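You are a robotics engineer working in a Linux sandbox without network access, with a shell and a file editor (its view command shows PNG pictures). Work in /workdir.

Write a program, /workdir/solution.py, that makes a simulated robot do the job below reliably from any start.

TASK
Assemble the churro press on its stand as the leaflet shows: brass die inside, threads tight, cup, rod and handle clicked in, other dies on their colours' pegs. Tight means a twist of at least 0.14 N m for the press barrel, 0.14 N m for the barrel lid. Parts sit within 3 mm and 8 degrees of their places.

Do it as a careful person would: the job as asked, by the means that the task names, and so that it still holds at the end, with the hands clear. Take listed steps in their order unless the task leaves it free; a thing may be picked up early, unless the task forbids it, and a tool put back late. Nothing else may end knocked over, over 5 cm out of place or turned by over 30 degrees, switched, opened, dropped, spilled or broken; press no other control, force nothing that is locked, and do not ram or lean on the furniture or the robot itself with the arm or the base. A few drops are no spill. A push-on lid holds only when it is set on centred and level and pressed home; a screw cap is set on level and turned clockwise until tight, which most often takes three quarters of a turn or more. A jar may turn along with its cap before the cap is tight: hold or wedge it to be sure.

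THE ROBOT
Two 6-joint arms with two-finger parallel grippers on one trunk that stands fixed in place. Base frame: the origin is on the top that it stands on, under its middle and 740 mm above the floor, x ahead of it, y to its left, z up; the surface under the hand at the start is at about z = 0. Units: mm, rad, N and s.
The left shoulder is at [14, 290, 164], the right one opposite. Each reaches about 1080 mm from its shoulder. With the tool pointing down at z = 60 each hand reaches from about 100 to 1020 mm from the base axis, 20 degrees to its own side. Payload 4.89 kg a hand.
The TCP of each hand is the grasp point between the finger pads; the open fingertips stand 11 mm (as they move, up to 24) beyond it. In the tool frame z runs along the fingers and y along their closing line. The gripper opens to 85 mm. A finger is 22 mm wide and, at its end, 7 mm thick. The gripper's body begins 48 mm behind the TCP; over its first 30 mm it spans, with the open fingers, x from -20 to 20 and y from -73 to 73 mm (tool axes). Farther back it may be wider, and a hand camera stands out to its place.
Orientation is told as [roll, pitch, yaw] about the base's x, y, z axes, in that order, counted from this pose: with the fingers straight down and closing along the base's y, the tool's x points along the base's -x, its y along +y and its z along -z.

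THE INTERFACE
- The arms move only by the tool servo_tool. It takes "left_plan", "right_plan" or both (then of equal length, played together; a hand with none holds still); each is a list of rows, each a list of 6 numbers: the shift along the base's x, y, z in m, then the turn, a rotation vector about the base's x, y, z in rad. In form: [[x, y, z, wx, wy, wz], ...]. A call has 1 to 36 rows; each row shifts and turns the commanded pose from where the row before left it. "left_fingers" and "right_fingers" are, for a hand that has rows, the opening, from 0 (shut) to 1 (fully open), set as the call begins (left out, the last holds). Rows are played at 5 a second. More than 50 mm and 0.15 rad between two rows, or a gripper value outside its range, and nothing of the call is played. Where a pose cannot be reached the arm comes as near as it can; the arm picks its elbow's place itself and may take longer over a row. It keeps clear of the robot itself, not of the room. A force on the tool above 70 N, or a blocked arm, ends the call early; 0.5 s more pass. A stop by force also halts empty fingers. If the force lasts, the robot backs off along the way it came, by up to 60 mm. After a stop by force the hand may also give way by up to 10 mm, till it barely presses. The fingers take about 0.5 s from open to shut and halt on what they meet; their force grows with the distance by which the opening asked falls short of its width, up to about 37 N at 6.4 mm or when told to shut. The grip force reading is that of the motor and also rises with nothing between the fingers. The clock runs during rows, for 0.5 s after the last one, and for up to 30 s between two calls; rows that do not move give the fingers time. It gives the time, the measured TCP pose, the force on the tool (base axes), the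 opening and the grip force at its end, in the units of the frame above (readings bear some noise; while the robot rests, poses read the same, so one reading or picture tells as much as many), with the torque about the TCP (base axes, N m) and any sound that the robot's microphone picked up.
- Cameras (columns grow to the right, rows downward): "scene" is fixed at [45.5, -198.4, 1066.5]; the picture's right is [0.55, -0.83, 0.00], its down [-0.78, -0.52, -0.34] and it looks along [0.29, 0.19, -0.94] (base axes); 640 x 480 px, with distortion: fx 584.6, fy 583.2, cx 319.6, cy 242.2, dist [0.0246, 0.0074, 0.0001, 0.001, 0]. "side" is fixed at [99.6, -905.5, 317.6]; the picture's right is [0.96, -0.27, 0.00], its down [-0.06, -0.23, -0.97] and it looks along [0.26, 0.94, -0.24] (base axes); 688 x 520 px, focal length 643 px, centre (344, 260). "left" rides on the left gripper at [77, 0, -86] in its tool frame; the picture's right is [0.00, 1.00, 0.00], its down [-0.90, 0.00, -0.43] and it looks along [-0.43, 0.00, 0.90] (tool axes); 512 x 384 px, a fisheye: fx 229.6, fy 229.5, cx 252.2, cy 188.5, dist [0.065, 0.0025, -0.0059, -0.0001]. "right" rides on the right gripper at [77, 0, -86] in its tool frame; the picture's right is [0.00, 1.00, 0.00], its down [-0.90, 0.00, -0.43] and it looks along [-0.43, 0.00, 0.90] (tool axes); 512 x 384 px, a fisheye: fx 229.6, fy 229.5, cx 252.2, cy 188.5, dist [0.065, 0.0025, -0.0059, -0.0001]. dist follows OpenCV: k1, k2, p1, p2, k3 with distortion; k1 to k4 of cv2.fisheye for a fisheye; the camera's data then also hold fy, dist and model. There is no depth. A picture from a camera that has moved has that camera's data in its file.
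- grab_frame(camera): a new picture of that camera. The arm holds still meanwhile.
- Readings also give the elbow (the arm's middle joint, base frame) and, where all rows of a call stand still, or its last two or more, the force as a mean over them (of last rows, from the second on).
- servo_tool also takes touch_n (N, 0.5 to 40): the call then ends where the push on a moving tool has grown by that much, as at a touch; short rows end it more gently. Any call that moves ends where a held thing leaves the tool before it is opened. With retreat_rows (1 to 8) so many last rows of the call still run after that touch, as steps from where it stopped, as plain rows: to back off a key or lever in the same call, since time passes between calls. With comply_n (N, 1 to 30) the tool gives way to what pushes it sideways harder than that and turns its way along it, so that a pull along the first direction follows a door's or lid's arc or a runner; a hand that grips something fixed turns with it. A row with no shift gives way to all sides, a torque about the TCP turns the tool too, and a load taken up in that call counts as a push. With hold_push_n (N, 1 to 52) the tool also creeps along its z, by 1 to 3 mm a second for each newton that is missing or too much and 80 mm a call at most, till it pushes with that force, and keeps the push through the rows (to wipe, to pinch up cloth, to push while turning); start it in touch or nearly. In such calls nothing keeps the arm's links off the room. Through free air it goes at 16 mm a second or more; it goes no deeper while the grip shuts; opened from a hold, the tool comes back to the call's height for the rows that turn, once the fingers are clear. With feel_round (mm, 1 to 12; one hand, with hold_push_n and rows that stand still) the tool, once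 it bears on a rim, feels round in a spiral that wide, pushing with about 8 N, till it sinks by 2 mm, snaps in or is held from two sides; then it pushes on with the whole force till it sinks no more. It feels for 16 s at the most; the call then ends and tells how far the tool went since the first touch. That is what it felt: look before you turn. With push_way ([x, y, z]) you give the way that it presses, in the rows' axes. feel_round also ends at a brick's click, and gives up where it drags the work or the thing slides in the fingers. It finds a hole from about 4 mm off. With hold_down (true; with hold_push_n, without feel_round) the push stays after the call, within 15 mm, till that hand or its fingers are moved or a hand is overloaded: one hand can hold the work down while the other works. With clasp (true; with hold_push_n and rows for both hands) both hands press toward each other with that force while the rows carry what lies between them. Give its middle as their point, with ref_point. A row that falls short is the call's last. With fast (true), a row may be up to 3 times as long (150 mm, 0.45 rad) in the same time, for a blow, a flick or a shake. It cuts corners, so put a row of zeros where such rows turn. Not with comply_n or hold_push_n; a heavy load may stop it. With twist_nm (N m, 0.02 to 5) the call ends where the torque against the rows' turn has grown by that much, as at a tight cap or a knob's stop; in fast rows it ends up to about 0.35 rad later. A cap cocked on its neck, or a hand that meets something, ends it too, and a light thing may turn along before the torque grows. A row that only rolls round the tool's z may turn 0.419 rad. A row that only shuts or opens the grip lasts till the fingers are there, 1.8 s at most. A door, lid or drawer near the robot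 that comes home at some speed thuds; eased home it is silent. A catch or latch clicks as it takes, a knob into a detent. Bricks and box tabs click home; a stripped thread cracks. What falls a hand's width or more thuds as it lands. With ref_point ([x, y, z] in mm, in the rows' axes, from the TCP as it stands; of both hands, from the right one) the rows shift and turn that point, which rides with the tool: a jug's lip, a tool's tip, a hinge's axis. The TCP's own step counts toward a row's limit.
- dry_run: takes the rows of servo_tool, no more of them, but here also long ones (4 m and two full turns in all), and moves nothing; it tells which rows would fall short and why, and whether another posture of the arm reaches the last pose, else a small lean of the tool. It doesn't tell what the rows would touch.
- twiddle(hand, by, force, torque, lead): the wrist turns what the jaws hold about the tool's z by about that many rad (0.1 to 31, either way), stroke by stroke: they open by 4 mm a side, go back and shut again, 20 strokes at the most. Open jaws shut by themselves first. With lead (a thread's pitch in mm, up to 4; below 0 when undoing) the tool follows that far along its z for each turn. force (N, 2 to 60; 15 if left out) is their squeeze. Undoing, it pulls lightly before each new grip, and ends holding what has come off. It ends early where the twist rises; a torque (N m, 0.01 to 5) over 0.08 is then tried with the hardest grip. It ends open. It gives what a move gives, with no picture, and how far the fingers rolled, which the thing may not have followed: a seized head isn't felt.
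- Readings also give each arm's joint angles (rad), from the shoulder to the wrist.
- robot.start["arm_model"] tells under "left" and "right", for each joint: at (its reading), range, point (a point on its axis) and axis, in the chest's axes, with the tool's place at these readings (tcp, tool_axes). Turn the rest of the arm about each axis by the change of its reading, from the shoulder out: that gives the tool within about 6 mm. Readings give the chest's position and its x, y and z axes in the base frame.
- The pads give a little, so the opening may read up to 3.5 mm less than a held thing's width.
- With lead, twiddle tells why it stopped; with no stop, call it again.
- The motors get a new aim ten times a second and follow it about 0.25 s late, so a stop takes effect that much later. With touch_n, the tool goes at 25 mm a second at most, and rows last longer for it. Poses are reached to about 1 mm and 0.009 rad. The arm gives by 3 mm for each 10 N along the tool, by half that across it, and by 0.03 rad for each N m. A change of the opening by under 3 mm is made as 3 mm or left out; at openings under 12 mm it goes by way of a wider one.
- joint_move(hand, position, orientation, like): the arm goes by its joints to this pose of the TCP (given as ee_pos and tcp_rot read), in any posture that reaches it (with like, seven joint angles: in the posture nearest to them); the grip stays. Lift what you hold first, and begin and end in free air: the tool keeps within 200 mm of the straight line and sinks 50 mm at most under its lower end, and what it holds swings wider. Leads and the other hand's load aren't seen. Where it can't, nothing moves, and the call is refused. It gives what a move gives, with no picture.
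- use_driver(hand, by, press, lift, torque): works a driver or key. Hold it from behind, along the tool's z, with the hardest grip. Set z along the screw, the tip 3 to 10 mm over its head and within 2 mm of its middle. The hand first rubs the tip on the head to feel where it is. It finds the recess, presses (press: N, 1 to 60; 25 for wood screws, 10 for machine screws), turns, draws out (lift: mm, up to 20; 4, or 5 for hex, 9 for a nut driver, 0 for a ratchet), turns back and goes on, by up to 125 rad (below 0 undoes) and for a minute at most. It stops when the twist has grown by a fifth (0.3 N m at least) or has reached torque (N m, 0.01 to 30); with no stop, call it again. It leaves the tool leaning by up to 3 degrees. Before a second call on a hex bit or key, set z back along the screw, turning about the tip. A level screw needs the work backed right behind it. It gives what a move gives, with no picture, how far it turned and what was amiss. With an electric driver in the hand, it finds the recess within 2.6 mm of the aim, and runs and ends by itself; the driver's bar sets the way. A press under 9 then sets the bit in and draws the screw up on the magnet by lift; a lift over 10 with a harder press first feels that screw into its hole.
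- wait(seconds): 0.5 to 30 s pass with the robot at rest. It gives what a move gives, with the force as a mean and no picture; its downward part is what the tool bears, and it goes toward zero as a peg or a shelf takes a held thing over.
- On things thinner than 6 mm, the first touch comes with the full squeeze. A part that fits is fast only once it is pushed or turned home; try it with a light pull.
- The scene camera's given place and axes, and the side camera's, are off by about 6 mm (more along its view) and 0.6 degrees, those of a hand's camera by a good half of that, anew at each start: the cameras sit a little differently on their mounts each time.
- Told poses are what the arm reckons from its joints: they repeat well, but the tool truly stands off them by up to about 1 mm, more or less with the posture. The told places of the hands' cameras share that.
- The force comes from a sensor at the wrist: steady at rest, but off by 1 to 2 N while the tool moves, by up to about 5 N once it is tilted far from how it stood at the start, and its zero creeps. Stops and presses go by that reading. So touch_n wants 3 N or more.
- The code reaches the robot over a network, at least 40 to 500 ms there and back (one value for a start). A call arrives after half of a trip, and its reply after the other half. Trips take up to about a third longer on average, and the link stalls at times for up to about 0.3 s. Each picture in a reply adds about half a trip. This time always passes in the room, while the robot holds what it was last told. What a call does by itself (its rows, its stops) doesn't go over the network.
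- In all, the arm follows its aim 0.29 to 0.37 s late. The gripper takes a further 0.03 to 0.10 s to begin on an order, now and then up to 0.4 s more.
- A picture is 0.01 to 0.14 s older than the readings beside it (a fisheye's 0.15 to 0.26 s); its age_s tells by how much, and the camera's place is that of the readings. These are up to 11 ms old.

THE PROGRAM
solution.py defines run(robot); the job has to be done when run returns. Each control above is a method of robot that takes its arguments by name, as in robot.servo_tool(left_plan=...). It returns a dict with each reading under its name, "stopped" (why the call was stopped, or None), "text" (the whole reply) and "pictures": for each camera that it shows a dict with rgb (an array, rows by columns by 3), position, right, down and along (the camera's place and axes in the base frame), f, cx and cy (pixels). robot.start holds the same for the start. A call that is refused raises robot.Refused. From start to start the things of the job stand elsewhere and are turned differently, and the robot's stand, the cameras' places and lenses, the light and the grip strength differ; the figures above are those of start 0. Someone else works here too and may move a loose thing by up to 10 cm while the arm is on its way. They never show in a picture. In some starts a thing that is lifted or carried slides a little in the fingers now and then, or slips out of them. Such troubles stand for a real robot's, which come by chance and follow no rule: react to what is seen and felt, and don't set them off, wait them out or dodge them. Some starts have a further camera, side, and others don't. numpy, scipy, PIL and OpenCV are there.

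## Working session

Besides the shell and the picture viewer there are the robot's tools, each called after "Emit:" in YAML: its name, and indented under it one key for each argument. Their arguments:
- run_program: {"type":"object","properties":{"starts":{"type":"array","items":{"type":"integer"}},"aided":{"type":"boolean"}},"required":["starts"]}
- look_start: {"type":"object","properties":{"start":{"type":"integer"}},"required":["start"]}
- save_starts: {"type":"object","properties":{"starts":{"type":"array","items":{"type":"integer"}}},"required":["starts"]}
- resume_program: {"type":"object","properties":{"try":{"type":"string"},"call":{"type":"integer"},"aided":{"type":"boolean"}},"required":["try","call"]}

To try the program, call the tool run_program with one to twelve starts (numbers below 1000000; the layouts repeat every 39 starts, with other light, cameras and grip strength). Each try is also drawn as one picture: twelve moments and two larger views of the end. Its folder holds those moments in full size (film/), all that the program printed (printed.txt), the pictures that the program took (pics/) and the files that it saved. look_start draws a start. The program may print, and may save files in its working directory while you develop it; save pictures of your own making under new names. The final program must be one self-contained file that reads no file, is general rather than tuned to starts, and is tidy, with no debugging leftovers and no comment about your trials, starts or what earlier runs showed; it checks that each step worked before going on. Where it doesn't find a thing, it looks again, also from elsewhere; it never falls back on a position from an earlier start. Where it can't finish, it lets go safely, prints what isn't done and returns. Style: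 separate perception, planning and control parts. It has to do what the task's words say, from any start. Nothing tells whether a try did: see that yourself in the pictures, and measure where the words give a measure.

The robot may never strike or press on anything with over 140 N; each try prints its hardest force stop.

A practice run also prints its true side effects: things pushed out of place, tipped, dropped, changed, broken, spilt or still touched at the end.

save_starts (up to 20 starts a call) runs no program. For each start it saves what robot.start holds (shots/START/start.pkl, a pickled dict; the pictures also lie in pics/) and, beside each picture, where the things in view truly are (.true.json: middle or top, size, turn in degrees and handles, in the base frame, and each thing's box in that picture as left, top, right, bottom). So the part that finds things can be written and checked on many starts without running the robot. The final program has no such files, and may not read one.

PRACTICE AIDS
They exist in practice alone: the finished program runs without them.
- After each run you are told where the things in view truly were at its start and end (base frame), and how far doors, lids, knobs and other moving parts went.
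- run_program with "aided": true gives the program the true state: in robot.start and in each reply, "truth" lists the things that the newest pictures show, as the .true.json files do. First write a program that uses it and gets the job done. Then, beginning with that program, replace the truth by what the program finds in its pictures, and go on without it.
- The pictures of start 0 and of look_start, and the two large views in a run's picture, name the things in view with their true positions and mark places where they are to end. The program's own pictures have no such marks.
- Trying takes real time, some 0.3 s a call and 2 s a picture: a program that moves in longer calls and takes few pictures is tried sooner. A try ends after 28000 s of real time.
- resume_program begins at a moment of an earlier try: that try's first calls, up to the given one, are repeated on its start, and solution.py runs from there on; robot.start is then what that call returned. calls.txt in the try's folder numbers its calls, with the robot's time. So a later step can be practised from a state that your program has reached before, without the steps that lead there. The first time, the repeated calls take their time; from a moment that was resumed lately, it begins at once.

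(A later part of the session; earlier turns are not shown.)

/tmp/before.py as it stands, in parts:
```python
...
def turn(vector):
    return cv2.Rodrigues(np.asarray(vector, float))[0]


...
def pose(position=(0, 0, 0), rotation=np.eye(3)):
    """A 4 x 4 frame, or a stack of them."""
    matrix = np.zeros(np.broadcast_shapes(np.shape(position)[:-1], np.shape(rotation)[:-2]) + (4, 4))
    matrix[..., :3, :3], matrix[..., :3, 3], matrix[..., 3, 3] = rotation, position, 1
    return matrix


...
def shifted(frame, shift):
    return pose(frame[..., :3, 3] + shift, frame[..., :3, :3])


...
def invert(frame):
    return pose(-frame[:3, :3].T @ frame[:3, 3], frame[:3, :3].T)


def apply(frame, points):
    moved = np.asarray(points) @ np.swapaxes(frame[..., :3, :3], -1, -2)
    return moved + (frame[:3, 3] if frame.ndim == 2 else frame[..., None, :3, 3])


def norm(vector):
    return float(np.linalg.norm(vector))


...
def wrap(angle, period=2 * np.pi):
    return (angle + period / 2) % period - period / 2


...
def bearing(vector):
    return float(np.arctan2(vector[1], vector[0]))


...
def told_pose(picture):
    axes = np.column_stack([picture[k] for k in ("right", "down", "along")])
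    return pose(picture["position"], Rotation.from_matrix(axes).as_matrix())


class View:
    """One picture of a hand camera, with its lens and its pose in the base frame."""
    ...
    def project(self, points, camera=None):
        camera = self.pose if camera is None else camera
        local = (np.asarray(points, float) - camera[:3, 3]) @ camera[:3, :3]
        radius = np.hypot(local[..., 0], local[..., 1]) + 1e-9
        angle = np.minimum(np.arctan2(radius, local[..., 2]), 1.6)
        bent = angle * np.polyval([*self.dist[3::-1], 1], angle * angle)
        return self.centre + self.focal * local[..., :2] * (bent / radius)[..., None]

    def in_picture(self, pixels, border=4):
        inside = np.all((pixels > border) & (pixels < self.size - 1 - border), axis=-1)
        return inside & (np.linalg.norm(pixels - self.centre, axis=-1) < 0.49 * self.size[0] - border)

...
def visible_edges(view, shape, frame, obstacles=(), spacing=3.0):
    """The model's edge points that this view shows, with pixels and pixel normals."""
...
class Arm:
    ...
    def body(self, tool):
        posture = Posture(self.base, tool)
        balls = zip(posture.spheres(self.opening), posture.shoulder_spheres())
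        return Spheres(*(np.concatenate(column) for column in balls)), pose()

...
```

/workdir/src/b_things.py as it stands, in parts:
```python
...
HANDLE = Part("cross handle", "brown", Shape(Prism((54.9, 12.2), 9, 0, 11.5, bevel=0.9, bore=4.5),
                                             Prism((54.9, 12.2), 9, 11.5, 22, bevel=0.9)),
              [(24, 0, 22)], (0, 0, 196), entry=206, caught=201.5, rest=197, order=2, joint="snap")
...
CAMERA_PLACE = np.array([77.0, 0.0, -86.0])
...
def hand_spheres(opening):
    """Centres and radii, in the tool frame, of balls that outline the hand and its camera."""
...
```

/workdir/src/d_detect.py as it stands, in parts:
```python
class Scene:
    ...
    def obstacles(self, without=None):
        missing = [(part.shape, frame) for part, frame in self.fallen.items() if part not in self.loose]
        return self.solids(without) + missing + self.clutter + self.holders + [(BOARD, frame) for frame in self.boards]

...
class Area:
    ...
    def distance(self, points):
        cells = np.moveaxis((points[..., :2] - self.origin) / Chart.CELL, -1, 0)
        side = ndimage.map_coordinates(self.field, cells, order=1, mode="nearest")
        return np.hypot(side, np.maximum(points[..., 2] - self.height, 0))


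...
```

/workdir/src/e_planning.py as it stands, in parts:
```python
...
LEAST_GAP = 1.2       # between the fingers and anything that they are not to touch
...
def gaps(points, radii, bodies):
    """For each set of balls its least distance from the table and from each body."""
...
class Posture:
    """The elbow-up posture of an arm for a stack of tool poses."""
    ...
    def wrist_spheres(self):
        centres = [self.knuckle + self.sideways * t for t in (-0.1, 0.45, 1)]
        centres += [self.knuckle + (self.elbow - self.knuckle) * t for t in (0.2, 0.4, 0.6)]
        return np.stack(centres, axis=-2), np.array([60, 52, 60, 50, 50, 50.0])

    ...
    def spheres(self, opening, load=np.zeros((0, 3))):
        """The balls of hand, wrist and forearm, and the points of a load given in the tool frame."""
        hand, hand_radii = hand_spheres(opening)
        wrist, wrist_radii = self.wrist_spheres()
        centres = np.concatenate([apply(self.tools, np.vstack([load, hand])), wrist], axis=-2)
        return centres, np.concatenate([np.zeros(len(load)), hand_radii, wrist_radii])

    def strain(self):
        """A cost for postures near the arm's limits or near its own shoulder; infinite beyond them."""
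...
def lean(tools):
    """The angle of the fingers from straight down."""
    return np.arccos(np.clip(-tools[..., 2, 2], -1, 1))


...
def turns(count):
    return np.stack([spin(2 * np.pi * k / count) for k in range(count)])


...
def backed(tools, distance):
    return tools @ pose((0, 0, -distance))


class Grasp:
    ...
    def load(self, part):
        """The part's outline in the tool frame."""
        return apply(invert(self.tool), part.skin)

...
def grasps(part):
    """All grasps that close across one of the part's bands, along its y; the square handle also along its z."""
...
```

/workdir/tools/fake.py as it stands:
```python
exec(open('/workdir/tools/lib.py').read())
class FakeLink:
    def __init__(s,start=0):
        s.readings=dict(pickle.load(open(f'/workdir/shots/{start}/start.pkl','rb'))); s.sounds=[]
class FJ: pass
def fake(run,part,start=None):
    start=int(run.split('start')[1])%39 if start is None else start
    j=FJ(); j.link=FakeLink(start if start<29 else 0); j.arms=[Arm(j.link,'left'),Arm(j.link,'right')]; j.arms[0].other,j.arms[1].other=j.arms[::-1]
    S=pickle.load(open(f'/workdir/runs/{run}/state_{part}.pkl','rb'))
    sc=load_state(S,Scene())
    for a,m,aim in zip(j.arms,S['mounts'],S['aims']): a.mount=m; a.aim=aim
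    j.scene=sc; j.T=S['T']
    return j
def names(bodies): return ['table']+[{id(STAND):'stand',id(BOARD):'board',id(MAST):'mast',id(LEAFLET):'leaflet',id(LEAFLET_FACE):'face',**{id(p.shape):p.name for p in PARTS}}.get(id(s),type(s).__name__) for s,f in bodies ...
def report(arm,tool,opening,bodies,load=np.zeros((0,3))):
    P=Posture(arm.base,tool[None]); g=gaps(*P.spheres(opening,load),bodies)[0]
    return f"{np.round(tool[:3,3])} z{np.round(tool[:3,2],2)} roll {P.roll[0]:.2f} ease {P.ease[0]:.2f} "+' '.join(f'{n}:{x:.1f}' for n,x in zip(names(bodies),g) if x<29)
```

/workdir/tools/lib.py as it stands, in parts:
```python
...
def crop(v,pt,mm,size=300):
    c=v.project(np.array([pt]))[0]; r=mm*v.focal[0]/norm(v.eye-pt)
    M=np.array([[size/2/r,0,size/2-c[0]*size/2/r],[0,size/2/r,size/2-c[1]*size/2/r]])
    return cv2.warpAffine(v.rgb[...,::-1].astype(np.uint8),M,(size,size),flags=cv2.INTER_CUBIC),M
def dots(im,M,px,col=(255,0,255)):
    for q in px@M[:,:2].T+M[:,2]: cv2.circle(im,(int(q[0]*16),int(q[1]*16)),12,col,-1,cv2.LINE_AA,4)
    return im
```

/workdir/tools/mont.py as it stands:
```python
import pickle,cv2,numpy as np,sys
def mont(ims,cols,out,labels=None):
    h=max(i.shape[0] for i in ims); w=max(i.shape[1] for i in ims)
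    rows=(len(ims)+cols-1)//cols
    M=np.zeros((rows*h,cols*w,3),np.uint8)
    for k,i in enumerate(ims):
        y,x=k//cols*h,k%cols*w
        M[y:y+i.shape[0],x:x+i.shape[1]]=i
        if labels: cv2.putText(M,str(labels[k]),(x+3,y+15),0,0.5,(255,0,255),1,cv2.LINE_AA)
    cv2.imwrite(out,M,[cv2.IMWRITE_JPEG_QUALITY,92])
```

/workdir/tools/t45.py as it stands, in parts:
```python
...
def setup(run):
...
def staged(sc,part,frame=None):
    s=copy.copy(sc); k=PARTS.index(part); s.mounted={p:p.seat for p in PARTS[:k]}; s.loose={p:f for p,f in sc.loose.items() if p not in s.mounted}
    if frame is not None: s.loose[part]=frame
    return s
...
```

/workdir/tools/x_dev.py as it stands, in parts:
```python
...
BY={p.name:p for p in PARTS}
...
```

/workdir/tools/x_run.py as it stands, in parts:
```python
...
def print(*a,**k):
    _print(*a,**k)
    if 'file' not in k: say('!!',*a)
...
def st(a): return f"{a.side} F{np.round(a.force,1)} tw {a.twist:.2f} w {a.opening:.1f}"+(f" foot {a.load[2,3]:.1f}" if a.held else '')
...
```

```bash
cd /workdir; cut -c1-170 runs/043_start33/trace.txt
cat > tools/t46.py <<'E'
exec(open('/workdir/tools/t45.py').read().split("if __name__")[0])
def cases():
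    C=[]
    for k in (0,1):
        f=open(f'/tmp/moved_{k}.pkl','rb')
        while True:
            try: C.append(pickle.load(f))
            except EOFError: break
    return sorted(C,key=lambda c:c[:2])
if __name__=='__main__':
  for run,name,f,r,ro in cases():
    j=setup(run); part=BY[name]; sc=staged(j.scene,part,f); mid=apply(f,part.shape.middle)
    own=min(j.arms,key=lambda a:norm(a.base-mid)); print(run,name,np.round(mid),'base',np.round(own.base),'dist',round(norm((mid-own.base)[:2])),'yaw',round(np.degrees(bearing(f[:3,0]))))
    spins=turns(24); 
    if part.oblong: spins=spins[[0,12]]
    G=[g for g in grasps(part)]
    tools=np.concatenate([f@spins@g.tool for g in G if lean(f@g.tool)<1.15]); W=np.concatenate([[g.width]*len(spins) for g in G if lean(f@g.tool)<1.15])
    keep=W==part.bands[0][0]; tools=tools[keep]
    for arm in j.arms:
        P=Posture(arm.base,tools); st=np.isfinite(P.strain()); st2=st&np.isfinite(Posture(arm.base,backed(tools,60)).strain())
        bodies=[*sc.obstacles(),arm.other.body(arm.other.home)]
        g=gaps(*Posture(arm.base,tools[st2]).spheres(part.bands[0][0]+16),bodies) if st2.any() else np.zeros((0,len(bodies)+1))
        nm=names(bodies); free=(g>LEAST_GAP)
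        print('   ',arm.side,len(tools),'ease',(P.ease>0).sum(),'strain',st.sum(),st2.sum(),'free',free.all(axis=1).sum(),'but other arm',free[:,:-1].all(axis=1).sum(),{nm[i]:int((~free[:,i]).sum()) for i in range(len(nm)) if (~free[:,i]).any()}, np.unique(np.round(np.degrees(lean(tools[st2][free.all(axis=1)])))))
E
python3 tools/t46.py
```

```text
 110    252 ===== brass die cpu 0
 116    261 missed ['brass die'] 
 124    273 locate brass die 0.59 at [528. 303.   0.] d[-0.1 -0.8  0. ] tilt 0.0/0 
 124    273 plan_fetch seat True n 8 left w 40.3 lean 0/0 tcp [ 0.   0.  29.6] 
 128    279 confirm True left d[ 0.1 -0.9  0. ] tilt 0.0/0 
 133    288 grip left F[-0.2 -0.3  0.1] tw 0.00 w 40.7 off [ 0.3 -0.2  0.1] 
 140    297 find_held plan d[-1.   0.2  0. ] tilt 0.2/0 
 140    297 check_press d[-0.6 -0.3] yaw -0.1 
 142    300 hover True lean 0 true off [ 0.  0. 13.] tilt 0 
 144    304 touch True left F[-0.1  0.3  1.7] tw 0.00 w 40.7 foot 43.0 
 149    310 is_seated True true off [0. 0. 0.] tilt 0 
 149    310 !! stop for today
 152    315 !! Not done: press barrel, piston, piston rod, barrel lid, buffer ring, cross handle, black die, blue die, green die, red die
025_start17 blue die [141. 345.   7.] base [ 60. 420. 164.] dist 111 yaw 0
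    left 2952 ease 483 strain 0 0 free 0 but other arm 0 {} []
    right 2952 ease 2371 strain 2371 2200 free 2 but other arm 709 {'table': 1329, 'red die': 180, 'stand': 82, 'nozzle cup': 100, 'brass die': 122, 'press barrel': 369, 'piston': 152, 'piston rod': 344, 'barrel lid': 334, 'buffer ring': 243, 'cross handle': 450, 'mast': 198, 'board': 208, 'Spheres': 2109} [40.]
029_start49 blue die [151. 478.   7.] base [ 60. 420. 164.] dist 108 yaw 0
    left 2952 ease 485 strain 0 0 free 0 but other arm 0 {} []
    right 2952 ease 1500 strain 1500 1267 free 6 but other arm 382 {'table': 873, 'red die': 88, 'green die': 2, 'stand': 20, 'press barrel': 18, 'piston rod': 40, 'barrel lid': 20, 'buffer ring': 8, 'cross handle': 170, 'board': 200, 'Spheres': 1233} [40. 50.]
029_start49 cross handle [ 122. -321.   11.] base [  60. -420.  164.] dist 117 yaw 2
    left 238 ease 238 strain 238 238 free 0 but other arm 126 {'table': 86, 'mast': 56, 'board': 21, 'Spheres': 225} []
    right 238 ease 28 strain 0 0 free 0 but other arm 0 {} []
029_start57 red die [149. 357.   7.] base [ 60. 420. 164.] dist 109 yaw 0
    left 2952 ease 480 strain 0 0 free 0 but other arm 0 {} []
    right 2952 ease 2300 strain 2300 2175 free 0 but other arm 621 {'table': 1316, 'stand': 75, 'press barrel': 170, 'piston rod': 300, 'barrel lid': 240, 'buffer ring': 222, 'cross handle': 631, 'green die': 52, 'mast': 110, 'board': 66, 'Spheres': 2049} []
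029_start61 cross handle [ 174. -290.   11.] base [  60. -420.  164.] dist 173 yaw 130
    left 238 ease 202 strain 202 182 free 0 but other arm 88 {'table': 57, 'stand': 16, 'mast': 74, 'Spheres': 182} []
    right 238 ease 55 strain 36 36 free 8 but other arm 8 {'table': 24, 'mast': 8} [50. 60.]
029_start61 cross handle [ 165. -280.   11.] base [  60. -420.  164.] dist 175 yaw 130
    left 238 ease 202 strain 202 182 free 0 but other arm 88 {'table': 57, 'stand': 16, 'mast': 74, 'Spheres': 179} []
    right 238 ease 54 strain 42 42 free 6 but other arm 6 {'table': 24, 'mast': 34} [40.]
029_start61 cross handle [ 152. -272.   11.] base [  60. -420.  164.] dist 174 yaw 130
    left 238 ease 220 strain 220 192 free 0 but other arm 78 {'table': 63, 'stand': 16, 'mast': 92, 'board': 3, 'Spheres': 184} []
    right 238 ease 64 strain 56 56 free 6 but other arm 6 {'table': 30, 'mast': 44} [40.]
029_start61 cross handle [ 130. -292.   11.] base [  60. -420.  164.] dist 145 yaw 130
    left 238 ease 202 strain 202 182 free 0 but other arm 74 {'table': 56, 'mast': 92, 'Spheres': 179} []
    right 238 ease 38 strain 38 38 free 8 but other arm 8 {'table': 24, 'mast': 16} [40. 60.]
029_start61 red die [ 78. 296.   7.] base [ 60. 420. 164.] dist 125 yaw 0
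    left 2952 ease 582 strain 25 25 free 2 but other arm 2 {'table': 21, 'mast': 16} [60.]
    right 2952 ease 2569 strain 2569 2419 free 0 but other arm 780 {'table': 1504, 'stand': 72, 'nozzle cup': 84, 'brass die': 98, 'press barrel': 306, 'piston': 134, 'piston rod': 276, 'barrel lid': 304, 'buffer ring': 250, 'cross handle': 385, 'black die': 20, 'green die': 60, 'mast': 633, 'board': 106, 'Spheres': 2332} []
029_start66 red die [140. 348.   7.] base [ 60. 420. 164.] dist 108 yaw 0
    left 2952 ease 483 strain 0 0 free 0 but other arm 0 {} []
    right 2952 ease 2362 strain 2362 2190 free 2 but other arm 247 {'table': 1319, 'stand': 82, 'nozzle cup': 84, 'brass die': 92, 'press barrel': 371, 'piston': 138, 'piston rod': 409, 'barrel lid': 337, 'buffer ring': 319, 'cross handle': 460, 'black die': 20, 'blue die': 81, 'mast': 182, 'board': 1626, 'Spheres': 2104} [40.]
029_start66 red die [132. 343.   7.] base [ 60. 420. 164.] dist 106 yaw 0
    left 2952 ease 472 strain 0 0 free 0 but other arm 0 {} []
    right 2952 ease 2383 strain 2383 2212 free 0 but other arm 394 {'table': 1340, 'stand': 82, 'nozzle cup': 68, 'brass die': 58, 'press barrel': 357, 'piston': 102, 'piston rod': 396, 'barrel lid': 345, 'buffer ring': 315, 'cross handle': 496, 'black die': 14, 'blue die': 81, 'mast': 250, 'board': 1250, 'Spheres': 2163} []
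029_start66 red die [124. 336.   7.] base [ 60. 420. 164.] dist 105 yaw 0
    left 2952 ease 468 strain 0 0 free 0 but other arm 0 {} []
    right 2952 ease 2411 strain 2411 2240 free 0 but other arm 603 {'table': 1365, 'stand': 87, 'nozzle cup': 40, 'brass die': 40, 'press barrel': 325, 'piston': 50, 'piston rod': 382, 'barrel lid': 329, 'buffer ring': 302, 'cross handle': 523, 'black die': 2, 'blue die': 80, 'mast': 272, 'board': 492, 'Spheres': 2206} []
039_start45 cross handle [ 127. -205.   11.] base [  60. -420.  164.] dist 225 yaw 152
    left 238 ease 238 strain 238 238 free 0 but other arm 84 {'table': 86, 'mast': 110, 'board': 21, 'Spheres': 189} []
    right 238 ease 140 strain 100 89 free 2 but other arm 2 {'table': 49, 'mast': 74, 'board': 13} [40.]
039_start52 red die [122. 309.   7.] base [ 60. 420. 164.] dist 128 yaw 0
    left 2952 ease 574 strain 77 67 free 10 but other arm 10 {'table': 56, 'mast': 4, 'board': 15} [50. 60.]
    right 2952 ease 2494 strain 2494 2365 free 0 but other arm 837 {'table': 1460, 'stand': 80, 'nozzle cup': 50, 'brass die': 42, 'press barrel': 90, 'piston': 60, 'piston rod': 80, 'barrel lid': 116, 'buffer ring': 80, 'cross handle': 209, 'blue die': 58, 'mast': 393, 'board': 207, 'Spheres': 2283} []
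039_start54 blue die [143. 327.   7.] base [ 60. 420. 164.] dist 124 yaw 0
    left 2952 ease 574 strain 14 11 free 0 but other arm 0 {'table': 8, 'red die': 10, 'press barrel': 7, 'piston rod': 4, 'barrel lid': 7, 'buffer ring': 6, 'cross handle': 2, 'board': 11} []
    right 2952 ease 2440 strain 2440 2268 free 1 but other arm 283 {'table': 1381, 'red die': 1102, 'green die': 7, 'stand': 77, 'nozzle cup': 6, 'brass die': 10, 'press barrel': 262, 'piston': 32, 'piston rod': 338, 'barrel lid': 289, 'buffer ring': 272, 'cross handle': 532, 'mast': 280, 'board': 1181, 'Spheres': 2159} [40.]
039_start54 red die [144. 338.   7.] base [ 60. 420. 164.] dist 117 yaw 0
    left 2952 ease 516 strain 0 0 free 0 but other arm 0 {} []
    right 2952 ease 2396 strain 2396 2224 free 2 but other arm 385 {'table': 1351, 'stand': 82, 'nozzle cup': 22, 'brass die': 36, 'press barrel': 288, 'piston': 40, 'piston rod': 338, 'barrel lid': 313, 'buffer ring': 262, 'cross handle': 484, 'green die': 70, 'mast': 214, 'board': 1246, 'Spheres': 2124} [40.]
039_start54 red die [135. 331.   7.] base [ 60. 420. 164.] dist 116 yaw 0
    left 2952 ease 526 strain 0 0 free 0 but other arm 0 {} []
    right 2952 ease 2416 strain 2416 2254 free 0 but other arm 649 {'table': 1377, 'stand': 73, 'nozzle cup': 12, 'brass die': 18, 'press barrel': 274, 'piston': 36, 'piston rod': 294, 'barrel lid': 290, 'buffer ring': 242, 'cross handle': 476, 'green die': 70, 'mast': 272, 'board': 448, 'Spheres': 2176} []
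```

```bash
cd /workdir; ls runs/041_start31/pics | grep png | tail -42 | tr '\n' ' '; echo; grep -n grab runs/041_start31/calls.txt | tail -42 | cut -d: -f2 | tr '\n' ';'; cat > tools/t47.py <<'E'
exec(open('/workdir/tools/lib.py').read())
import json
def view_file(path):
    p=json.load(open(path[:-4]+'.json')); p['rgb']=cv2.imread(path)[...,::-1]
    cam=told_pose(p); a=np.arctan2(0.43,0.90)
    mount=pose(CAMERA_PLACE,np.column_stack([(0,1,0),(-np.cos(a),0,-np.sin(a)),(-np.sin(a),0,np.cos(a))]))
    return View(p,mount,cam@invert(mount),85)
if __name__=='__main__':
    run=sys.argv[1]; x,y,yaw=map(float,sys.argv[2:5]); st=pose((x,y,0),turn(Z*np.radians(yaw))); H=st@pose(HANDLE.seat)
    ims=[];L=[]
    for f in sorted(glob.glob(f'/workdir/runs/{run}/pics/*t.png'))[-int(sys.argv[5]):]:
        v=view_file(f); pt=apply(H,Z*11)
        if v.in_picture(v.project(np.array([pt])))[0]:
            im,M=crop(v,pt,90,320); ims.append(dots(im,M,visible_edges(v,HANDLE.shape,H,spacing=4)[1])); L.append(f.split('/')[-1])
    mont(ims,5,'view/a.jpg',L)
E
python3 tools/t47.py 041_start31 355 -30.5 -57 34
```

```text
347_right.png 368_right.png 371_right.png 376_right.png 383_right.png 388_right.png 401_right.png 449_right.png 453_right.png 457_right.png 464_right.png 468_right.png 478_right.png 483_right.png 490_right.png 495_right.png 503_right.png 509_right.png 531_left.png 534_left.png 538_left.png 545_left.png 551_left.png 565_left.png 572_left.png 575_left.png 579_left.png 587_left.png 593_left.png 602_left.png 608_left.png 611_left.png 615_left.png 623_left.png 628_left.png 637_left.png 643_left.png 646_left.png 650_left.png 658_left.png 663_left.png 672_left.png 
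307 628.0 s grab_frame;327 667.6 s grab_frame;330 673.2 s grab_frame;334 681.6 s grab_frame;341 693.9 s grab_frame;346 703.2 s grab_frame;358 726.4 s grab_frame;404 833.2 s grab_frame;407 841.2 s grab_frame;411 849.3 s grab_frame;418 861.8 s grab_frame;422 869.4 s grab_frame;431 887.7 s grab_frame;436 896.7 s grab_frame;443 908.0 s grab_frame;448 931.6 s grab_frame;455 943.9 s grab_frame;461 954.6 s grab_frame;482 992.1 s grab_frame;485 998.9 s grab_frame;489 1006.3 s grab_frame;496 1018.8 s grab_frame;502 1032.2 s grab_frame;515 1055.8 s grab_frame;522 1068.3 s grab_frame;525 1075.1 s grab_frame;529 1085.7 s grab_frame;536 1098.0 s grab_frame;542 1110.7 s grab_frame;551 1126.4 s grab_frame;557 1137.2 s grab_frame;560 1144.1 s grab_frame;564 1151.2 s grab_frame;571 1163.4 s grab_frame;576 1171.3 s grab_frame;585 1187.1 s grab_frame;591 1196.2 s grab_frame;594 1204.1 s grab_frame;598 1210.5 s grab_frame;605 1223.1 s grab_frame;610 1234.3 s grab_frame;619 1250.2 s grab_frame;
```

View /workdir/view/a.jpg

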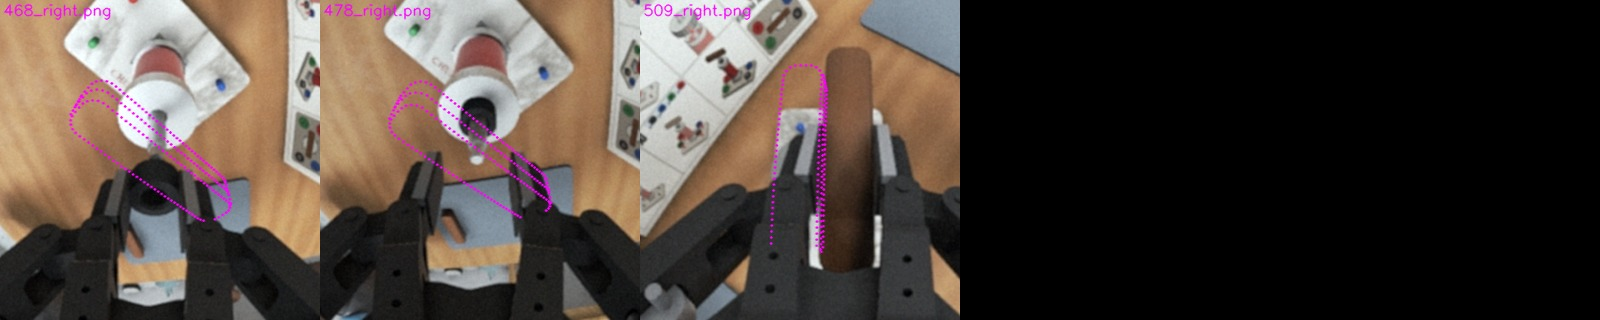

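```bash
cd /workdir; ls runs/041_start31/film; sed -n 455,482p runs/041_start31/calls.txt | tr '\n' ';'; python3 - <<'E'
import sys,glob; sys.path.insert(0,'tools')
from mont import mont; import cv2
F=sorted(glob.glob('runs/041_start31/film/*.png'))[-3:]
ims=[]
for f in F:
    im=cv2.imread(f); h,w=im.shape[:2]; ims.append(cv2.resize(im[int(.36*h):int(.6*h),int(.38*w):int(.62*w)],(600,450),interpolation=cv2.INTER_CUBIC))
mont(ims,3,'view/a.jpg',[f[-12:] for f in F])
E
cat > /tmp/p.py <<'E'
exec(open('/workdir/tools/lib.py').read())
for run in sorted(os.listdir('/workdir/runs')):
    fs=glob.glob(f'/workdir/runs/{run}/state_red.pkl')
    if fs and int(run[:3])>=22:
        T=pickle.load(open(fs[0],'rb'))['T']; print(run[:3],run[9:],round(np.degrees(wrap(np.radians(T['cross handle']['yaw']-T['marble stand']['yaw']),np.pi))),end=' | ')
E
python3 /tmp/p.py
```

```text
00_0s.png
01_70s.png
02_93s.png
03_155s.png
04_215s.png
05_305s.png
06_388s.png
07_546s.png
08_758s.png
09_985s.png
10_1093s.png
11_1256s.png
455 943.9 s grab_frame;456 944.8 s dry_run;457 947.1 s servo_tool;458 948.5 s servo_tool;459 952.2 s servo_tool;460 954.2 s servo_tool;461 954.6 s grab_frame;462 957.1 s servo_tool;463 958.5 s servo_tool;464 959.9 s servo_tool;465 962.8 s servo_tool;466 964.4 s servo_tool;467 966.0 s servo_tool;468 967.6 s servo_tool;469 969.2 s servo_tool;470 970.8 s servo_tool;471 972.4 s servo_tool;472 974.2 s servo_tool;473 975.6 s servo_tool;474 977.5 s servo_tool;475 979.4 s servo_tool;476 979.9 s dry_run;477 984.9 s servo_tool;478 986.9 s servo_tool;479 987.4 s dry_run;480 989.9 s servo_tool;481 991.7 s servo_tool;482 992.1 s grab_frame;022 10 -44 | 022 16 0 | 022 2 -1 | 022 25 -1 | 022 3 -1 | 022 5 -31 | 022 6 0 | 022 7 0 | 022 8 1 | 022 9 -73 | 025 11 0 | 025 12 1 | 025 13 -1 |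 025 14 0 | 025 15 0 | 025 17 1 | 025 18 16 | 025 19 -1 | 025 20 0 | 025 21 -1 | 026 22 0 | 026 26 0 | 029 40 1 | 029 44 0 | 029 48 0 | 029 49 0 | 029 57 0 | 029 61 0 | 029 62 0 | 029 63 1 | 029 64 0 | 029 65 0 | 029 66 1 | 029 67 0 | 039 41 0 | 039 42 0 | 039 43 0 | 039 45 0 | 039 46 0 | 039 47 0 | 039 50 0 | 039 51 0 | 039 52 0 | 039 53 0 | 039 54 -1 | 039 55 0 | 
```

View /workdir/view/a.jpg

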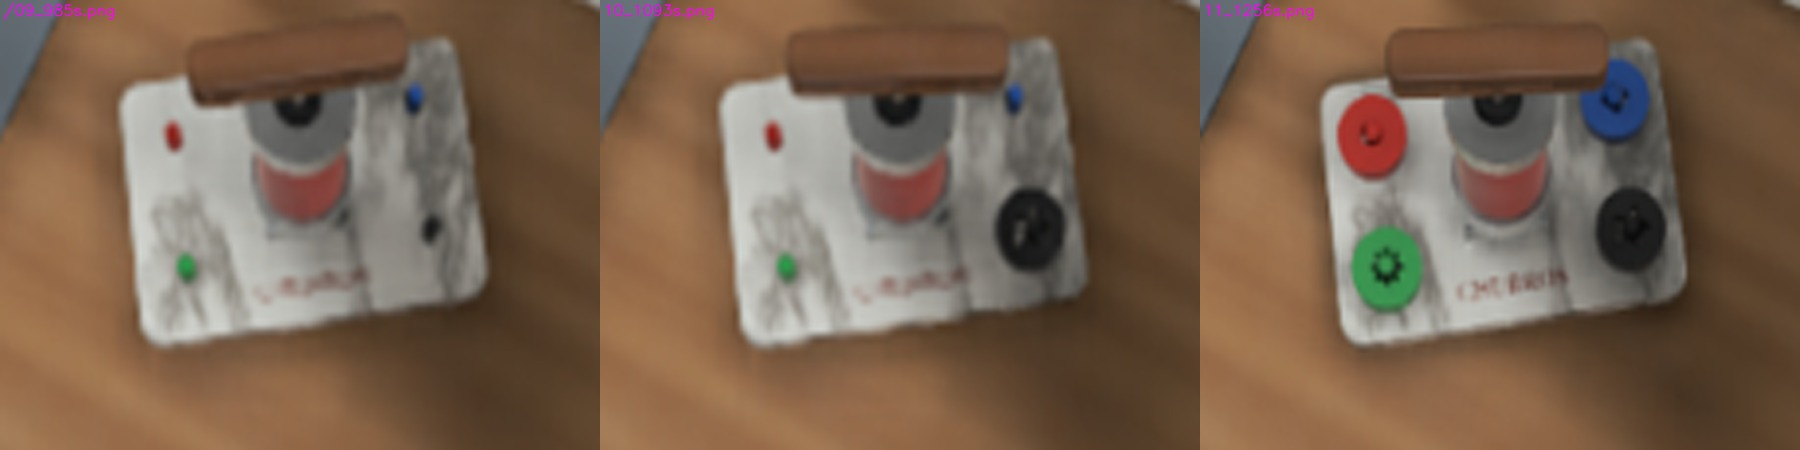

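```bash
cd /workdir; sed -n 496,522p runs/041_start31/calls.txt | tr '\n' ';'; echo; cat > /tmp/p.py <<'E'
exec(open('/workdir/tools/t47.py').read().split("if __name__")[0])
st=pose((355,-30.5,0),turn(Z*np.radians(-57))); H=st@pose(HANDLE.seat)
base=np.array([14,290,164.]); 
ims=[]
for n in ('545','551','565','572'):
    v=view_file(f'/workdir/runs/041_start31/pics/{n}_left.png'); t=v.tool
    c,r=hand_spheres(50); d=HANDLE.shape.distance(apply(invert(H),apply(t,c)))-r
    print(n,np.round(t[:3,3]),'z',t[:3,2],'x',t[:3,0],'gap',d.min().round(1),'ball',c[d.argmin()],r[d.argmin()])
    ims.append(v.rgb[...,::-1].astype(np.uint8))
    if n=='551':
        for dz in range(0,40,4):
            tt=shifted(t,-Z*dz); d=HANDLE.shape.distance(apply(invert(H),apply(tt,c)))-r; print('   ',dz,d.min().round(1),c[d.argmin()],apply(invert(tt),apply(H,HANDLE.skin))[np.argmin(cdist(apply(H,HANDLE.skin),apply(tt,c[d.argmin()][None])))].round())
mont(ims,4,'view/a.jpg')
E
python3 /tmp/p.py
```

```text
496 1018.8 s grab_frame;497 1020.2 s dry_run;498 1022.7 s servo_tool;499 1027.2 s servo_tool;500 1029.8 s servo_tool;501 1031.8 s servo_tool;502 1032.2 s grab_frame;503 1034.2 s servo_tool;504 1035.6 s servo_tool;505 1037.0 s servo_tool;506 1039.2 s servo_tool;507 1042.2 s servo_tool;508 1045.2 s servo_tool;509 1046.8 s servo_tool;510 1048.4 s servo_tool;511 1050.2 s servo_tool;512 1051.6 s servo_tool;513 1053.4 s servo_tool;514 1055.4 s servo_tool;515 1055.8 s grab_frame;516 1057.8 s servo_tool;517 1058.7 s dry_run;518 1060.4 s servo_tool;519 1064.2 s servo_tool;520 1065.9 s servo_tool;521 1068.0 s servo_tool;522 1068.3 s grab_frame;
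545 [330. 268.  66.] z [-0.17  0.3  -0.94] x [ 0.47 -0.82 -0.34] gap 136.9 ball [ 82.   0. -98.] 38.0
551 [ 363. -116.   81.] z [ 0.07  0.34 -0.94] x [-0.2  -0.92 -0.34] gap 19.3 ball [-37. -10. -97.] 20.0
    0 19.3 [-37. -10. -97.] [-77.  -7. -95.]
    4 20.7 [-37. -10. -97.] [-78.  -7. -98.]
    8 22.3 [-37. -10. -97.] [ -79.   -7. -102.]
    12 24.3 [-37. -10. -97.] [ -81.   -7. -106.]
    16 26.4 [ -37.  -10. -122.] [ -82.   -7. -110.]
    20 26.9 [ -37.  -10. -122.] [ -83.   -7. -113.]
    24 27.7 [ -37.  -10. -122.] [ -85.   -7. -117.]
    28 28.8 [ -37.  -10. -122.] [ -86.   -7. -121.]
    32 30.3 [ -37.  -10. -122.] [ -88.   -7. -125.]
    36 32.0 [ -37.  -10. -122.] [ -89.   -7. -128.]
565 [ 359. -136.  103.] z [ 0.07  0.33 -0.94] x [-0.2  -0.92 -0.34] gap 37.3 ball [-37. -10. -97.] 20.0
572 [279. 335. 109.] z [-0.18  0.17 -0.97] x [ 0.69 -0.68 -0.25] gap 205.8 ball [ 82.   0. -98.] 38.0
```

View /workdir/view/a.jpg

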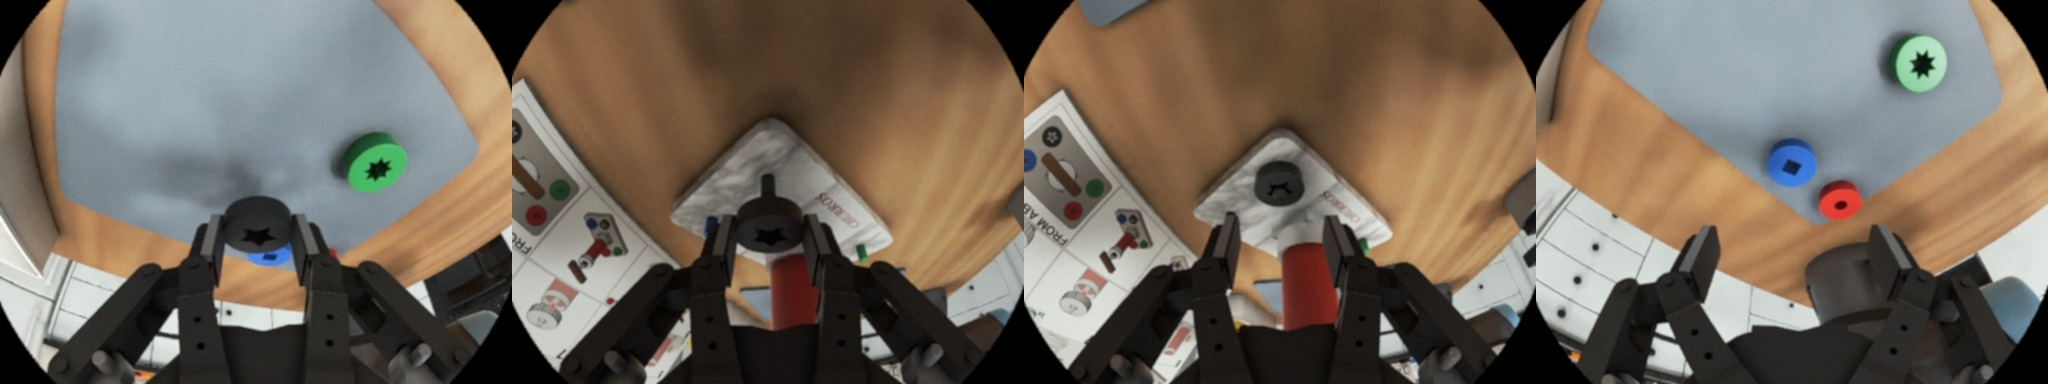

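```bash
cd /workdir; cat > /tmp/p.py <<'E'
exec(open('/workdir/tools/t47.py').read().split("if __name__")[0])
st=pose((355,-30.5,0),turn(Z*np.radians(-57))); H=st@pose(HANDLE.seat)
t=view_file(f'/workdir/runs/041_start31/pics/551_left.png').tool
for base in ([60,420,164.],):
  for dz in (0,20,34,40):
    P=Posture(np.array(base),shifted(t,-Z*dz)); c,r=P.wrist_spheres(); print(dz,(HANDLE.shape.distance(apply(invert(H),c))-r).round(),c[:3].round().tolist())
E
python3 /tmp/p.py
cat > solution.py <<'E'
def run(robot):
    s=robot.start
    print({k:s[k] for k in s if k.startswith('left_')})
    r=robot.grab_frame(camera='scene')
    print([(t['name'],t['centre'],t['yaw']) for t in r['truth'] if 'handle' in t['name'] or 'rod' in t['name']])
E
```

```text
0 [ 58.  63.  87. 103. 148. 208.] [[408.0, -33.0, 332.0], [349.0, -76.0, 332.0], [289.0, -120.0, 332.0]]
20 [ 39.  44.  73.  86. 133. 196.] [[408.0, -33.0, 312.0], [349.0, -76.0, 312.0], [289.0, -120.0, 312.0]]
34 [ 26.  30.  63.  74. 123. 187.] [[408.0, -33.0, 298.0], [349.0, -76.0, 298.0], [289.0, -120.0, 298.0]]
40 [ 20.  24.  58.  69. 118. 183.] [[408.0, -33.0, 292.0], [349.0, -76.0, 292.0], [289.0, -120.0, 292.0]]
```

Emit:
resume_program:
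  try: "041_start31"
  call: 502
  aided: true

```text
start 31: the program ran to its end; ended at 1033 s after 1 calls; force stops 0; side effects: cp die black is still touched; picture: runs/044_start31/film.png
truly, at the start (base frame, mm): marble stand middle [355.0, -30.0, 19.0], turned -57.0 degrees; red churro die middle [210.0, 339.0, 15.0], turned 170.0 degrees; green churro die middle [273.0, 215.0, 15.0], turned -96.0 degrees; blue churro die middle [274.0, 341.0, 15.0], turned 19.0 degrees; black churro die middle [328.0, 275.0, 15.0], turned -91.0 degrees; brass churro die middle [170.0, 174.0, 12.0], turned -36.0 degrees; piston middle [486.0, -450.0, 17.0], turned 84.0 degrees; buffer ring middle [295.0, -401.0, 16.0], turned -64.0 degrees; nozzle cup middle [415.0, 160.0, 23.0], turned -95.0 degrees; press barrel middle [467.0, -303.0, 33.0], turned -8.0 degrees; piston rod middle [418.0, -456.0, 76.0], turned -89.0 degrees; barrel lid middle [328.0, -492.0, 17.0], turned 70.0 degrees; cross handle middle [221.0, -386.0, 19.0], turned -89.0 degrees; churro press leaflet middle [620.0, -30.0, 133.0], turned -90.0 degrees; churro press board middle [321.0, -383.0, 10.0], turned -89.0 degrees; churro press board middle [328.0, 265.0, 4.0], turned -91.0 degrees
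truly, at the end (base frame, mm): marble stand middle [355.0, -31.0, 19.0], turned -57.0 degrees; red churro die middle [210.0, 339.0, 15.0], turned 170.0 degrees; green churro die middle [273.0, 215.0, 15.0], turned -96.0 degrees; blue churro die middle [274.0, 341.0, 15.0], turned 19.0 degrees; black churro die middle [366.0, -109.0, 60.0], turned -133.0 degrees; brass churro die middle [356.0, -31.0, 50.0], turned -31.0 degrees; piston middle [355.0, -30.0, 70.0], turned 146.0 degrees; buffer ring middle [355.0, -30.0, 164.0], turned 12.0 degrees; nozzle cup middle [355.0, -31.0, 34.0], turned -149.0 degrees; press barrel middle [355.0, -31.0, 94.0], turned 2.0 degrees; piston rod middle [355.0, -30.0, 139.0], turned -27.0 degrees; barrel lid middle [355.0, -31.0, 148.0], turned 149.0 degrees; cross handle middle [355.0, -30.0, 207.0], turned -57.0 degrees; churro press leaflet middle [620.0, -30.0, 133.0], turned -90.0 degrees; churro press board middle [321.0, -383.0, 10.0], turned -89.0 degrees; churro press board middle [328.0, 265.0, 4.0], turned -91.0 degrees
{'left_ee_pos': [363.9, -116.5, 80.5], 'left_tcp_rot': [0.004, -0.352, 1.359], 'left_contact_force': [-0.9, -0.6, 0.0], 'left_wrist_torque': [0.11, -0.15, -0.02], 'left_grip_width': 40.3, 'left_gripper_force': 41.6, 'left_joint angles': [0.939, 0.569, 0.0, 1.51, 1.836, 1.829, 2.33], 'left_elbow': [190.0, 231.0, 522.0]}
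[('piston rod', [355.0, -30.0, 139.0], -27.0), ('cross handle', [355.0, -30.0, 207.0], -57.0)]
```

Emit:
resume_program:
  try: "041_start31"
  call: 515
  aided: true

```text
start 31: the program ran to its end; ended at 1057 s after 1 calls; force stops 0; side effects: none; picture: runs/045_start31/film.png
truly, at the start (base frame, mm): marble stand middle [355.0, -30.0, 19.0], turned -57.0 degrees; red churro die middle [210.0, 339.0, 15.0], turned 170.0 degrees; green churro die middle [273.0, 215.0, 15.0], turned -96.0 degrees; blue churro die middle [274.0, 341.0, 15.0], turned 19.0 degrees; black churro die middle [328.0, 275.0, 15.0], turned -91.0 degrees; brass churro die middle [170.0, 174.0, 12.0], turned -36.0 degrees; piston middle [486.0, -450.0, 17.0], turned 84.0 degrees; buffer ring middle [295.0, -401.0, 16.0], turned -64.0 degrees; nozzle cup middle [415.0, 160.0, 23.0], turned -95.0 degrees; press barrel middle [467.0, -303.0, 33.0], turned -8.0 degrees; piston rod middle [418.0, -456.0, 76.0], turned -89.0 degrees; barrel lid middle [328.0, -492.0, 17.0], turned 70.0 degrees; cross handle middle [221.0, -386.0, 19.0], turned -89.0 degrees; churro press leaflet middle [620.0, -30.0, 133.0], turned -90.0 degrees; churro press board middle [321.0, -383.0, 10.0], turned -89.0 degrees; churro press board middle [328.0, 265.0, 4.0], turned -91.0 degrees
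truly, at the end (base frame, mm): marble stand middle [355.0, -31.0, 19.0], turned -57.0 degrees; red churro die middle [210.0, 339.0, 15.0], turned 170.0 degrees; green churro die middle [273.0, 215.0, 15.0], turned -96.0 degrees; blue churro die middle [274.0, 341.0, 15.0], turned 19.0 degrees; black churro die middle [366.0, -109.0, 26.0], turned -132.0 degrees; buffer ring middle [355.0, -30.0, 164.0], turned -1.0 degrees; nozzle cup middle [355.0, -31.0, 34.0], turned -149.0 degrees; press barrel middle [355.0, -31.0, 94.0], turned 2.0 degrees; piston rod middle [355.0, -30.0, 139.0], turned -33.0 degrees; barrel lid middle [355.0, -31.0, 148.0], turned 149.0 degrees; cross handle middle [355.0, -30.0, 207.0], turned -63.0 degrees; churro press board middle [321.0, -383.0, 10.0], turned -89.0 degrees; churro press leaflet middle [620.0, -30.0, 133.0], turned -90.0 degrees; churro press board middle [328.0, 265.0, 4.0], turned -91.0 degrees; ham stand board middle [225.0, -420.0, -195.0], turned -90.0 degrees
{'left_ee_pos': [359.4, -136.3, 102.4], 'left_tcp_rot': [0.002, -0.349, 1.359], 'left_contact_force': [-1.3, -0.1, 0.2], 'left_wrist_torque': [0.04, -0.21, -0.08], 'left_grip_width': 49.7, 'left_gripper_force': 0.0, 'left_joint angles': [0.96, 0.578, 0.0, 1.429, 1.763, 1.822, 2.351], 'left_elbow': [187.0, 226.0, 520.0]}
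[('piston rod', [355.0, -30.0, 139.0], -33.0), ('cross handle', [355.0, -30.0, 207.0], -63.0)]
```

```bash
cd /workdir; ls runs/041_start31/pics | head -12 | tr '\n' ' '; cat > solution.py <<'E'
def run(robot):
    def show(tag):
        r=robot.servo_tool(left_plan=[[0]*6]*2); g=robot.grab_frame(camera='scene')
        print(tag,r['left_ee_pos'],r['left_contact_force'],r['left_wrist_torque'],[(t['centre'],t['yaw']) for t in g['truth'] if 'handle' in t['name'] or 'ring' in t['name']])
    show(0)
    for k in range(8):
        r=robot.servo_tool(left_plan=[[0,0,-0.002,0,0,0]]*2,touch_n=4); show(r['stopped'] and 'stop')
    for k in range(2):
        robot.servo_tool(left_plan=[[0]*6]*10,hold_push_n=6,push_way=[0,0,-1],comply_n=1); show('nestle')
    try: robot.grab_frame(camera='side')
    except robot.Refused: pass
E
```

```text
000_left.json 000_left.png 000_right.json 000_right.png 000_scene.json 000_scene.png 000_side.json 000_side.png 009_left.json 009_left.png 013_left.json 013_left.png 
```

Emit:
resume_program:
  try: "041_start31"
  call: 504
  aided: true

```text
start 31: the program ran to its end; ended at 1076 s after 33 calls; force stops 0; side effects: cp die black is still touched; picture: runs/046_start31/film.png
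truly, at the start (base frame, mm): marble stand middle [355.0, -30.0, 19.0], turned -57.0 degrees; red churro die middle [210.0, 339.0, 15.0], turned 170.0 degrees; green churro die middle [273.0, 215.0, 15.0], turned -96.0 degrees; blue churro die middle [274.0, 341.0, 15.0], turned 19.0 degrees; black churro die middle [328.0, 275.0, 15.0], turned -91.0 degrees; brass churro die middle [170.0, 174.0, 12.0], turned -36.0 degrees; piston middle [486.0, -450.0, 17.0], turned 84.0 degrees; buffer ring middle [295.0, -401.0, 16.0], turned -64.0 degrees; nozzle cup middle [415.0, 160.0, 23.0], turned -95.0 degrees; press barrel middle [467.0, -303.0, 33.0], turned -8.0 degrees; piston rod middle [418.0, -456.0, 76.0], turned -89.0 degrees; barrel lid middle [328.0, -492.0, 17.0], turned 70.0 degrees; cross handle middle [221.0, -386.0, 19.0], turned -89.0 degrees; churro press leaflet middle [620.0, -30.0, 133.0], turned -90.0 degrees; churro press board middle [321.0, -383.0, 10.0], turned -89.0 degrees; churro press board middle [328.0, 265.0, 4.0], turned -91.0 degrees
truly, at the end (base frame, mm): marble stand middle [355.0, -31.0, 19.0], turned -57.0 degrees; red churro die middle [210.0, 339.0, 15.0], turned 170.0 degrees; green churro die middle [273.0, 215.0, 15.0], turned -96.0 degrees; blue churro die middle [274.0, 341.0, 15.0], turned 19.0 degrees; black churro die middle [366.0, -109.0, 26.0], turned -132.0 degrees; buffer ring middle [355.0, -30.0, 164.0], turned 12.0 degrees; nozzle cup middle [355.0, -31.0, 34.0], turned -149.0 degrees; press barrel middle [355.0, -31.0, 94.0], turned 2.0 degrees; piston rod middle [355.0, -30.0, 139.0], turned -27.0 degrees; barrel lid middle [355.0, -31.0, 148.0], turned 149.0 degrees; cross handle middle [355.0, -30.0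, 207.0], turned -57.0 degrees; churro press leaflet middle [620.0, -30.0, 133.0], turned -90.0 degrees; churro press board middle [321.0, -383.0, 10.0], turned -89.0 degrees; churro press board middle [328.0, 265.0, 4.0], turned -91.0 degrees; ham stand board middle [225.0, -420.0, -195.0], turned -90.0 degrees
0 [364.4, -115.1, 72.0] [-1.1, -0.2, -0.3] [0.07, -0.18, -0.04] [([355.0, -30.0, 164.0], 12.0), ([355.0, -30.0, 207.0], -57.0)]
None [364.5, -115.3, 68.9] [-0.8, -0.3, -0.2] [0.07, -0.16, -0.03] [([355.0, -30.0, 164.0], 12.0), ([355.0, -30.0, 207.0], -57.0)]
None [364.3, -115.1, 64.6] [-0.7, -0.2, -0.1] [0.07, -0.15, -0.02] [([355.0, -30.0, 164.0], 12.0), ([355.0, -30.0, 207.0], -57.0)]
stop [364.3, -115.5, 63.0] [-1.0, -0.4, 0.0] [0.07, -0.17, -0.04] [([355.0, -30.0, 164.0], 12.0), ([355.0, -30.0, 207.0], -57.0)]
stop [364.3, -115.5, 63.0] [-0.8, -0.2, 0.1] [0.05, -0.17, -0.05] [([355.0, -30.0, 164.0], 12.0), ([355.0, -30.0, 207.0], -57.0)]
stop [364.2, -115.6, 62.9] [-1.0, -0.4, -0.2] [0.09, -0.19, -0.04] [([355.0, -30.0, 164.0], 12.0), ([355.0, -30.0, 207.0], -57.0)]
stop [364.2, -115.5, 62.9] [-0.9, -0.4, -0.2] [0.08, -0.19, -0.04] [([355.0, -30.0, 164.0], 12.0), ([355.0, -30.0, 207.0], -57.0)]
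stop [364.1, -115.7, 62.7] [-1.4, -1.5, -0.5] [0.07, -0.19, -0.04] [([355.0, -30.0, 164.0], 12.0), ([355.0, -30.0, 207.0], -57.0)]
stop [364.0, -115.7, 62.7] [-1.2, -1.0, -0.2] [0.06, -0.18, -0.05] [([355.0, -30.0, 164.0], 12.0), ([355.0, -30.0, 207.0], -57.0)]
nestle [364.0, -116.3, 46.4] [-1.4, 0.6, 6.5] [0.13, -0.06, -0.03] [([355.0, -30.0, 164.0], 12.0), ([355.0, -30.0, 207.0], -57.0)]
nestle [363.9, -116.1, 46.5] [-0.5, -1.6, 5.1] [0.1, -0.12, -0.01] [([355.0, -30.0, 164.0], 12.0), ([355.0, -30.0, 207.0], -57.0)]
```

```bash
cd /workdir; cat > solution.py <<'E'
def run(robot):
    s=robot.start
    print({k:s[k] for k in s if k.startswith('left_')},s.get('stopped'),s.get('heard'),s['text'][-300:])
    r=robot.grab_frame(camera='scene')
    print([(t['name'],t['centre'],t['yaw']) for t in r['truth'] if 'handle' in t['name'] or 'ring' in t['name']])
E
```

```text
(no output)
```

Emit:
resume_program:
  try: "041_start31"
  call: 508
  aided: true

```text
start 31: the program ran to its end; ended at 1046 s after 1 calls; force stops 0; side effects: cp die black is still touched; picture: runs/047_start31/film.png
truly, at the start (base frame, mm): marble stand middle [355.0, -30.0, 19.0], turned -57.0 degrees; red churro die middle [210.0, 339.0, 15.0], turned 170.0 degrees; green churro die middle [273.0, 215.0, 15.0], turned -96.0 degrees; blue churro die middle [274.0, 341.0, 15.0], turned 19.0 degrees; black churro die middle [328.0, 275.0, 15.0], turned -91.0 degrees; brass churro die middle [170.0, 174.0, 12.0], turned -36.0 degrees; piston middle [486.0, -450.0, 17.0], turned 84.0 degrees; buffer ring middle [295.0, -401.0, 16.0], turned -64.0 degrees; nozzle cup middle [415.0, 160.0, 23.0], turned -95.0 degrees; press barrel middle [467.0, -303.0, 33.0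], turned -8.0 degrees; piston rod middle [418.0, -456.0, 76.0], turned -89.0 degrees; barrel lid middle [328.0, -492.0, 17.0], turned 70.0 degrees; cross handle middle [221.0, -386.0, 19.0], turned -89.0 degrees; churro press leaflet middle [620.0, -30.0, 133.0], turned -90.0 degrees; churro press board middle [321.0, -383.0, 10.0], turned -89.0 degrees; churro press board middle [328.0, 265.0, 4.0], turned -91.0 degrees
truly, at the end (base frame, mm): marble stand middle [355.0, -31.0, 19.0], turned -57.0 degrees; red churro die middle [210.0, 339.0, 15.0], turned 170.0 degrees; green churro die middle [273.0, 215.0, 15.0], turned -96.0 degrees; blue churro die middle [274.0, 341.0, 15.0], turned 19.0 degrees; black churro die middle [366.0, -109.0, 26.0], turned -133.0 degrees; buffer ring middle [355.0, -30.0, 164.0], turned -1.0 degrees; nozzle cup middle [355.0, -31.0, 34.0], turned -149.0 degrees; press barrel middle [355.0, -31.0, 94.0], turned 2.0 degrees; piston rod middle [355.0, -30.0, 139.0], turned -33.0 degrees; barrel lid middle [355.0, -31.0, 148.0], turned 149.0 degrees; cross handle middle [355.0, -30.0, 207.0], turned -63.0 degrees; churro press leaflet middle [620.0, -30.0, 133.0], turned -90.0 degrees; churro press board middle [321.0, -383.0, 10.0], turned -89.0 degrees; churro press board middle [328.0, 265.0, 4.0], turned -91.0 degrees; ham stand board middle [225.0, -420.0, -195.0], turned -90.0 degrees
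{'left_ee_pos': [364.4, -116.2, 46.3], 'left_tcp_rot': [0.003, -0.349, 1.358], 'left_contact_force': [-1.5, -0.7, 3.9], 'left_mean force': [-1.24, 0.47, 5.33], 'left_wrist_torque': [0.07, -0.25, -0.07], 'left_grip_width': 40.3, 'left_gripper_force': 41.3, 'left_joint angles': [0.937, 0.609, 0.0, 1.543, 1.911, 1.827, 2.327], 'left_elbow': [198.1, 219.8, 513.0]} None None .1
right_gripper_force: 0.0
right_joint angles: [-0.36, -0.108, 0.0, 1.7, 1.309, 1.674, -0.347]
right_elbow: [19.0, -397.1, 586.9]
left joints allow a turn about the tool's z of: [5.236, -0.698]
chest position: [-0.0, 0.0, 164.1]
chest axes: [[1.0, 0.0, 0.0001], [0.0, 1.0, 0.0], [-0.0001, 0.0, 1.0]]
[('buffer ring', [355.0, -30.0, 164.0], -1.0), ('cross handle', [355.0, -30.0, 207.0], -63.0)]
```

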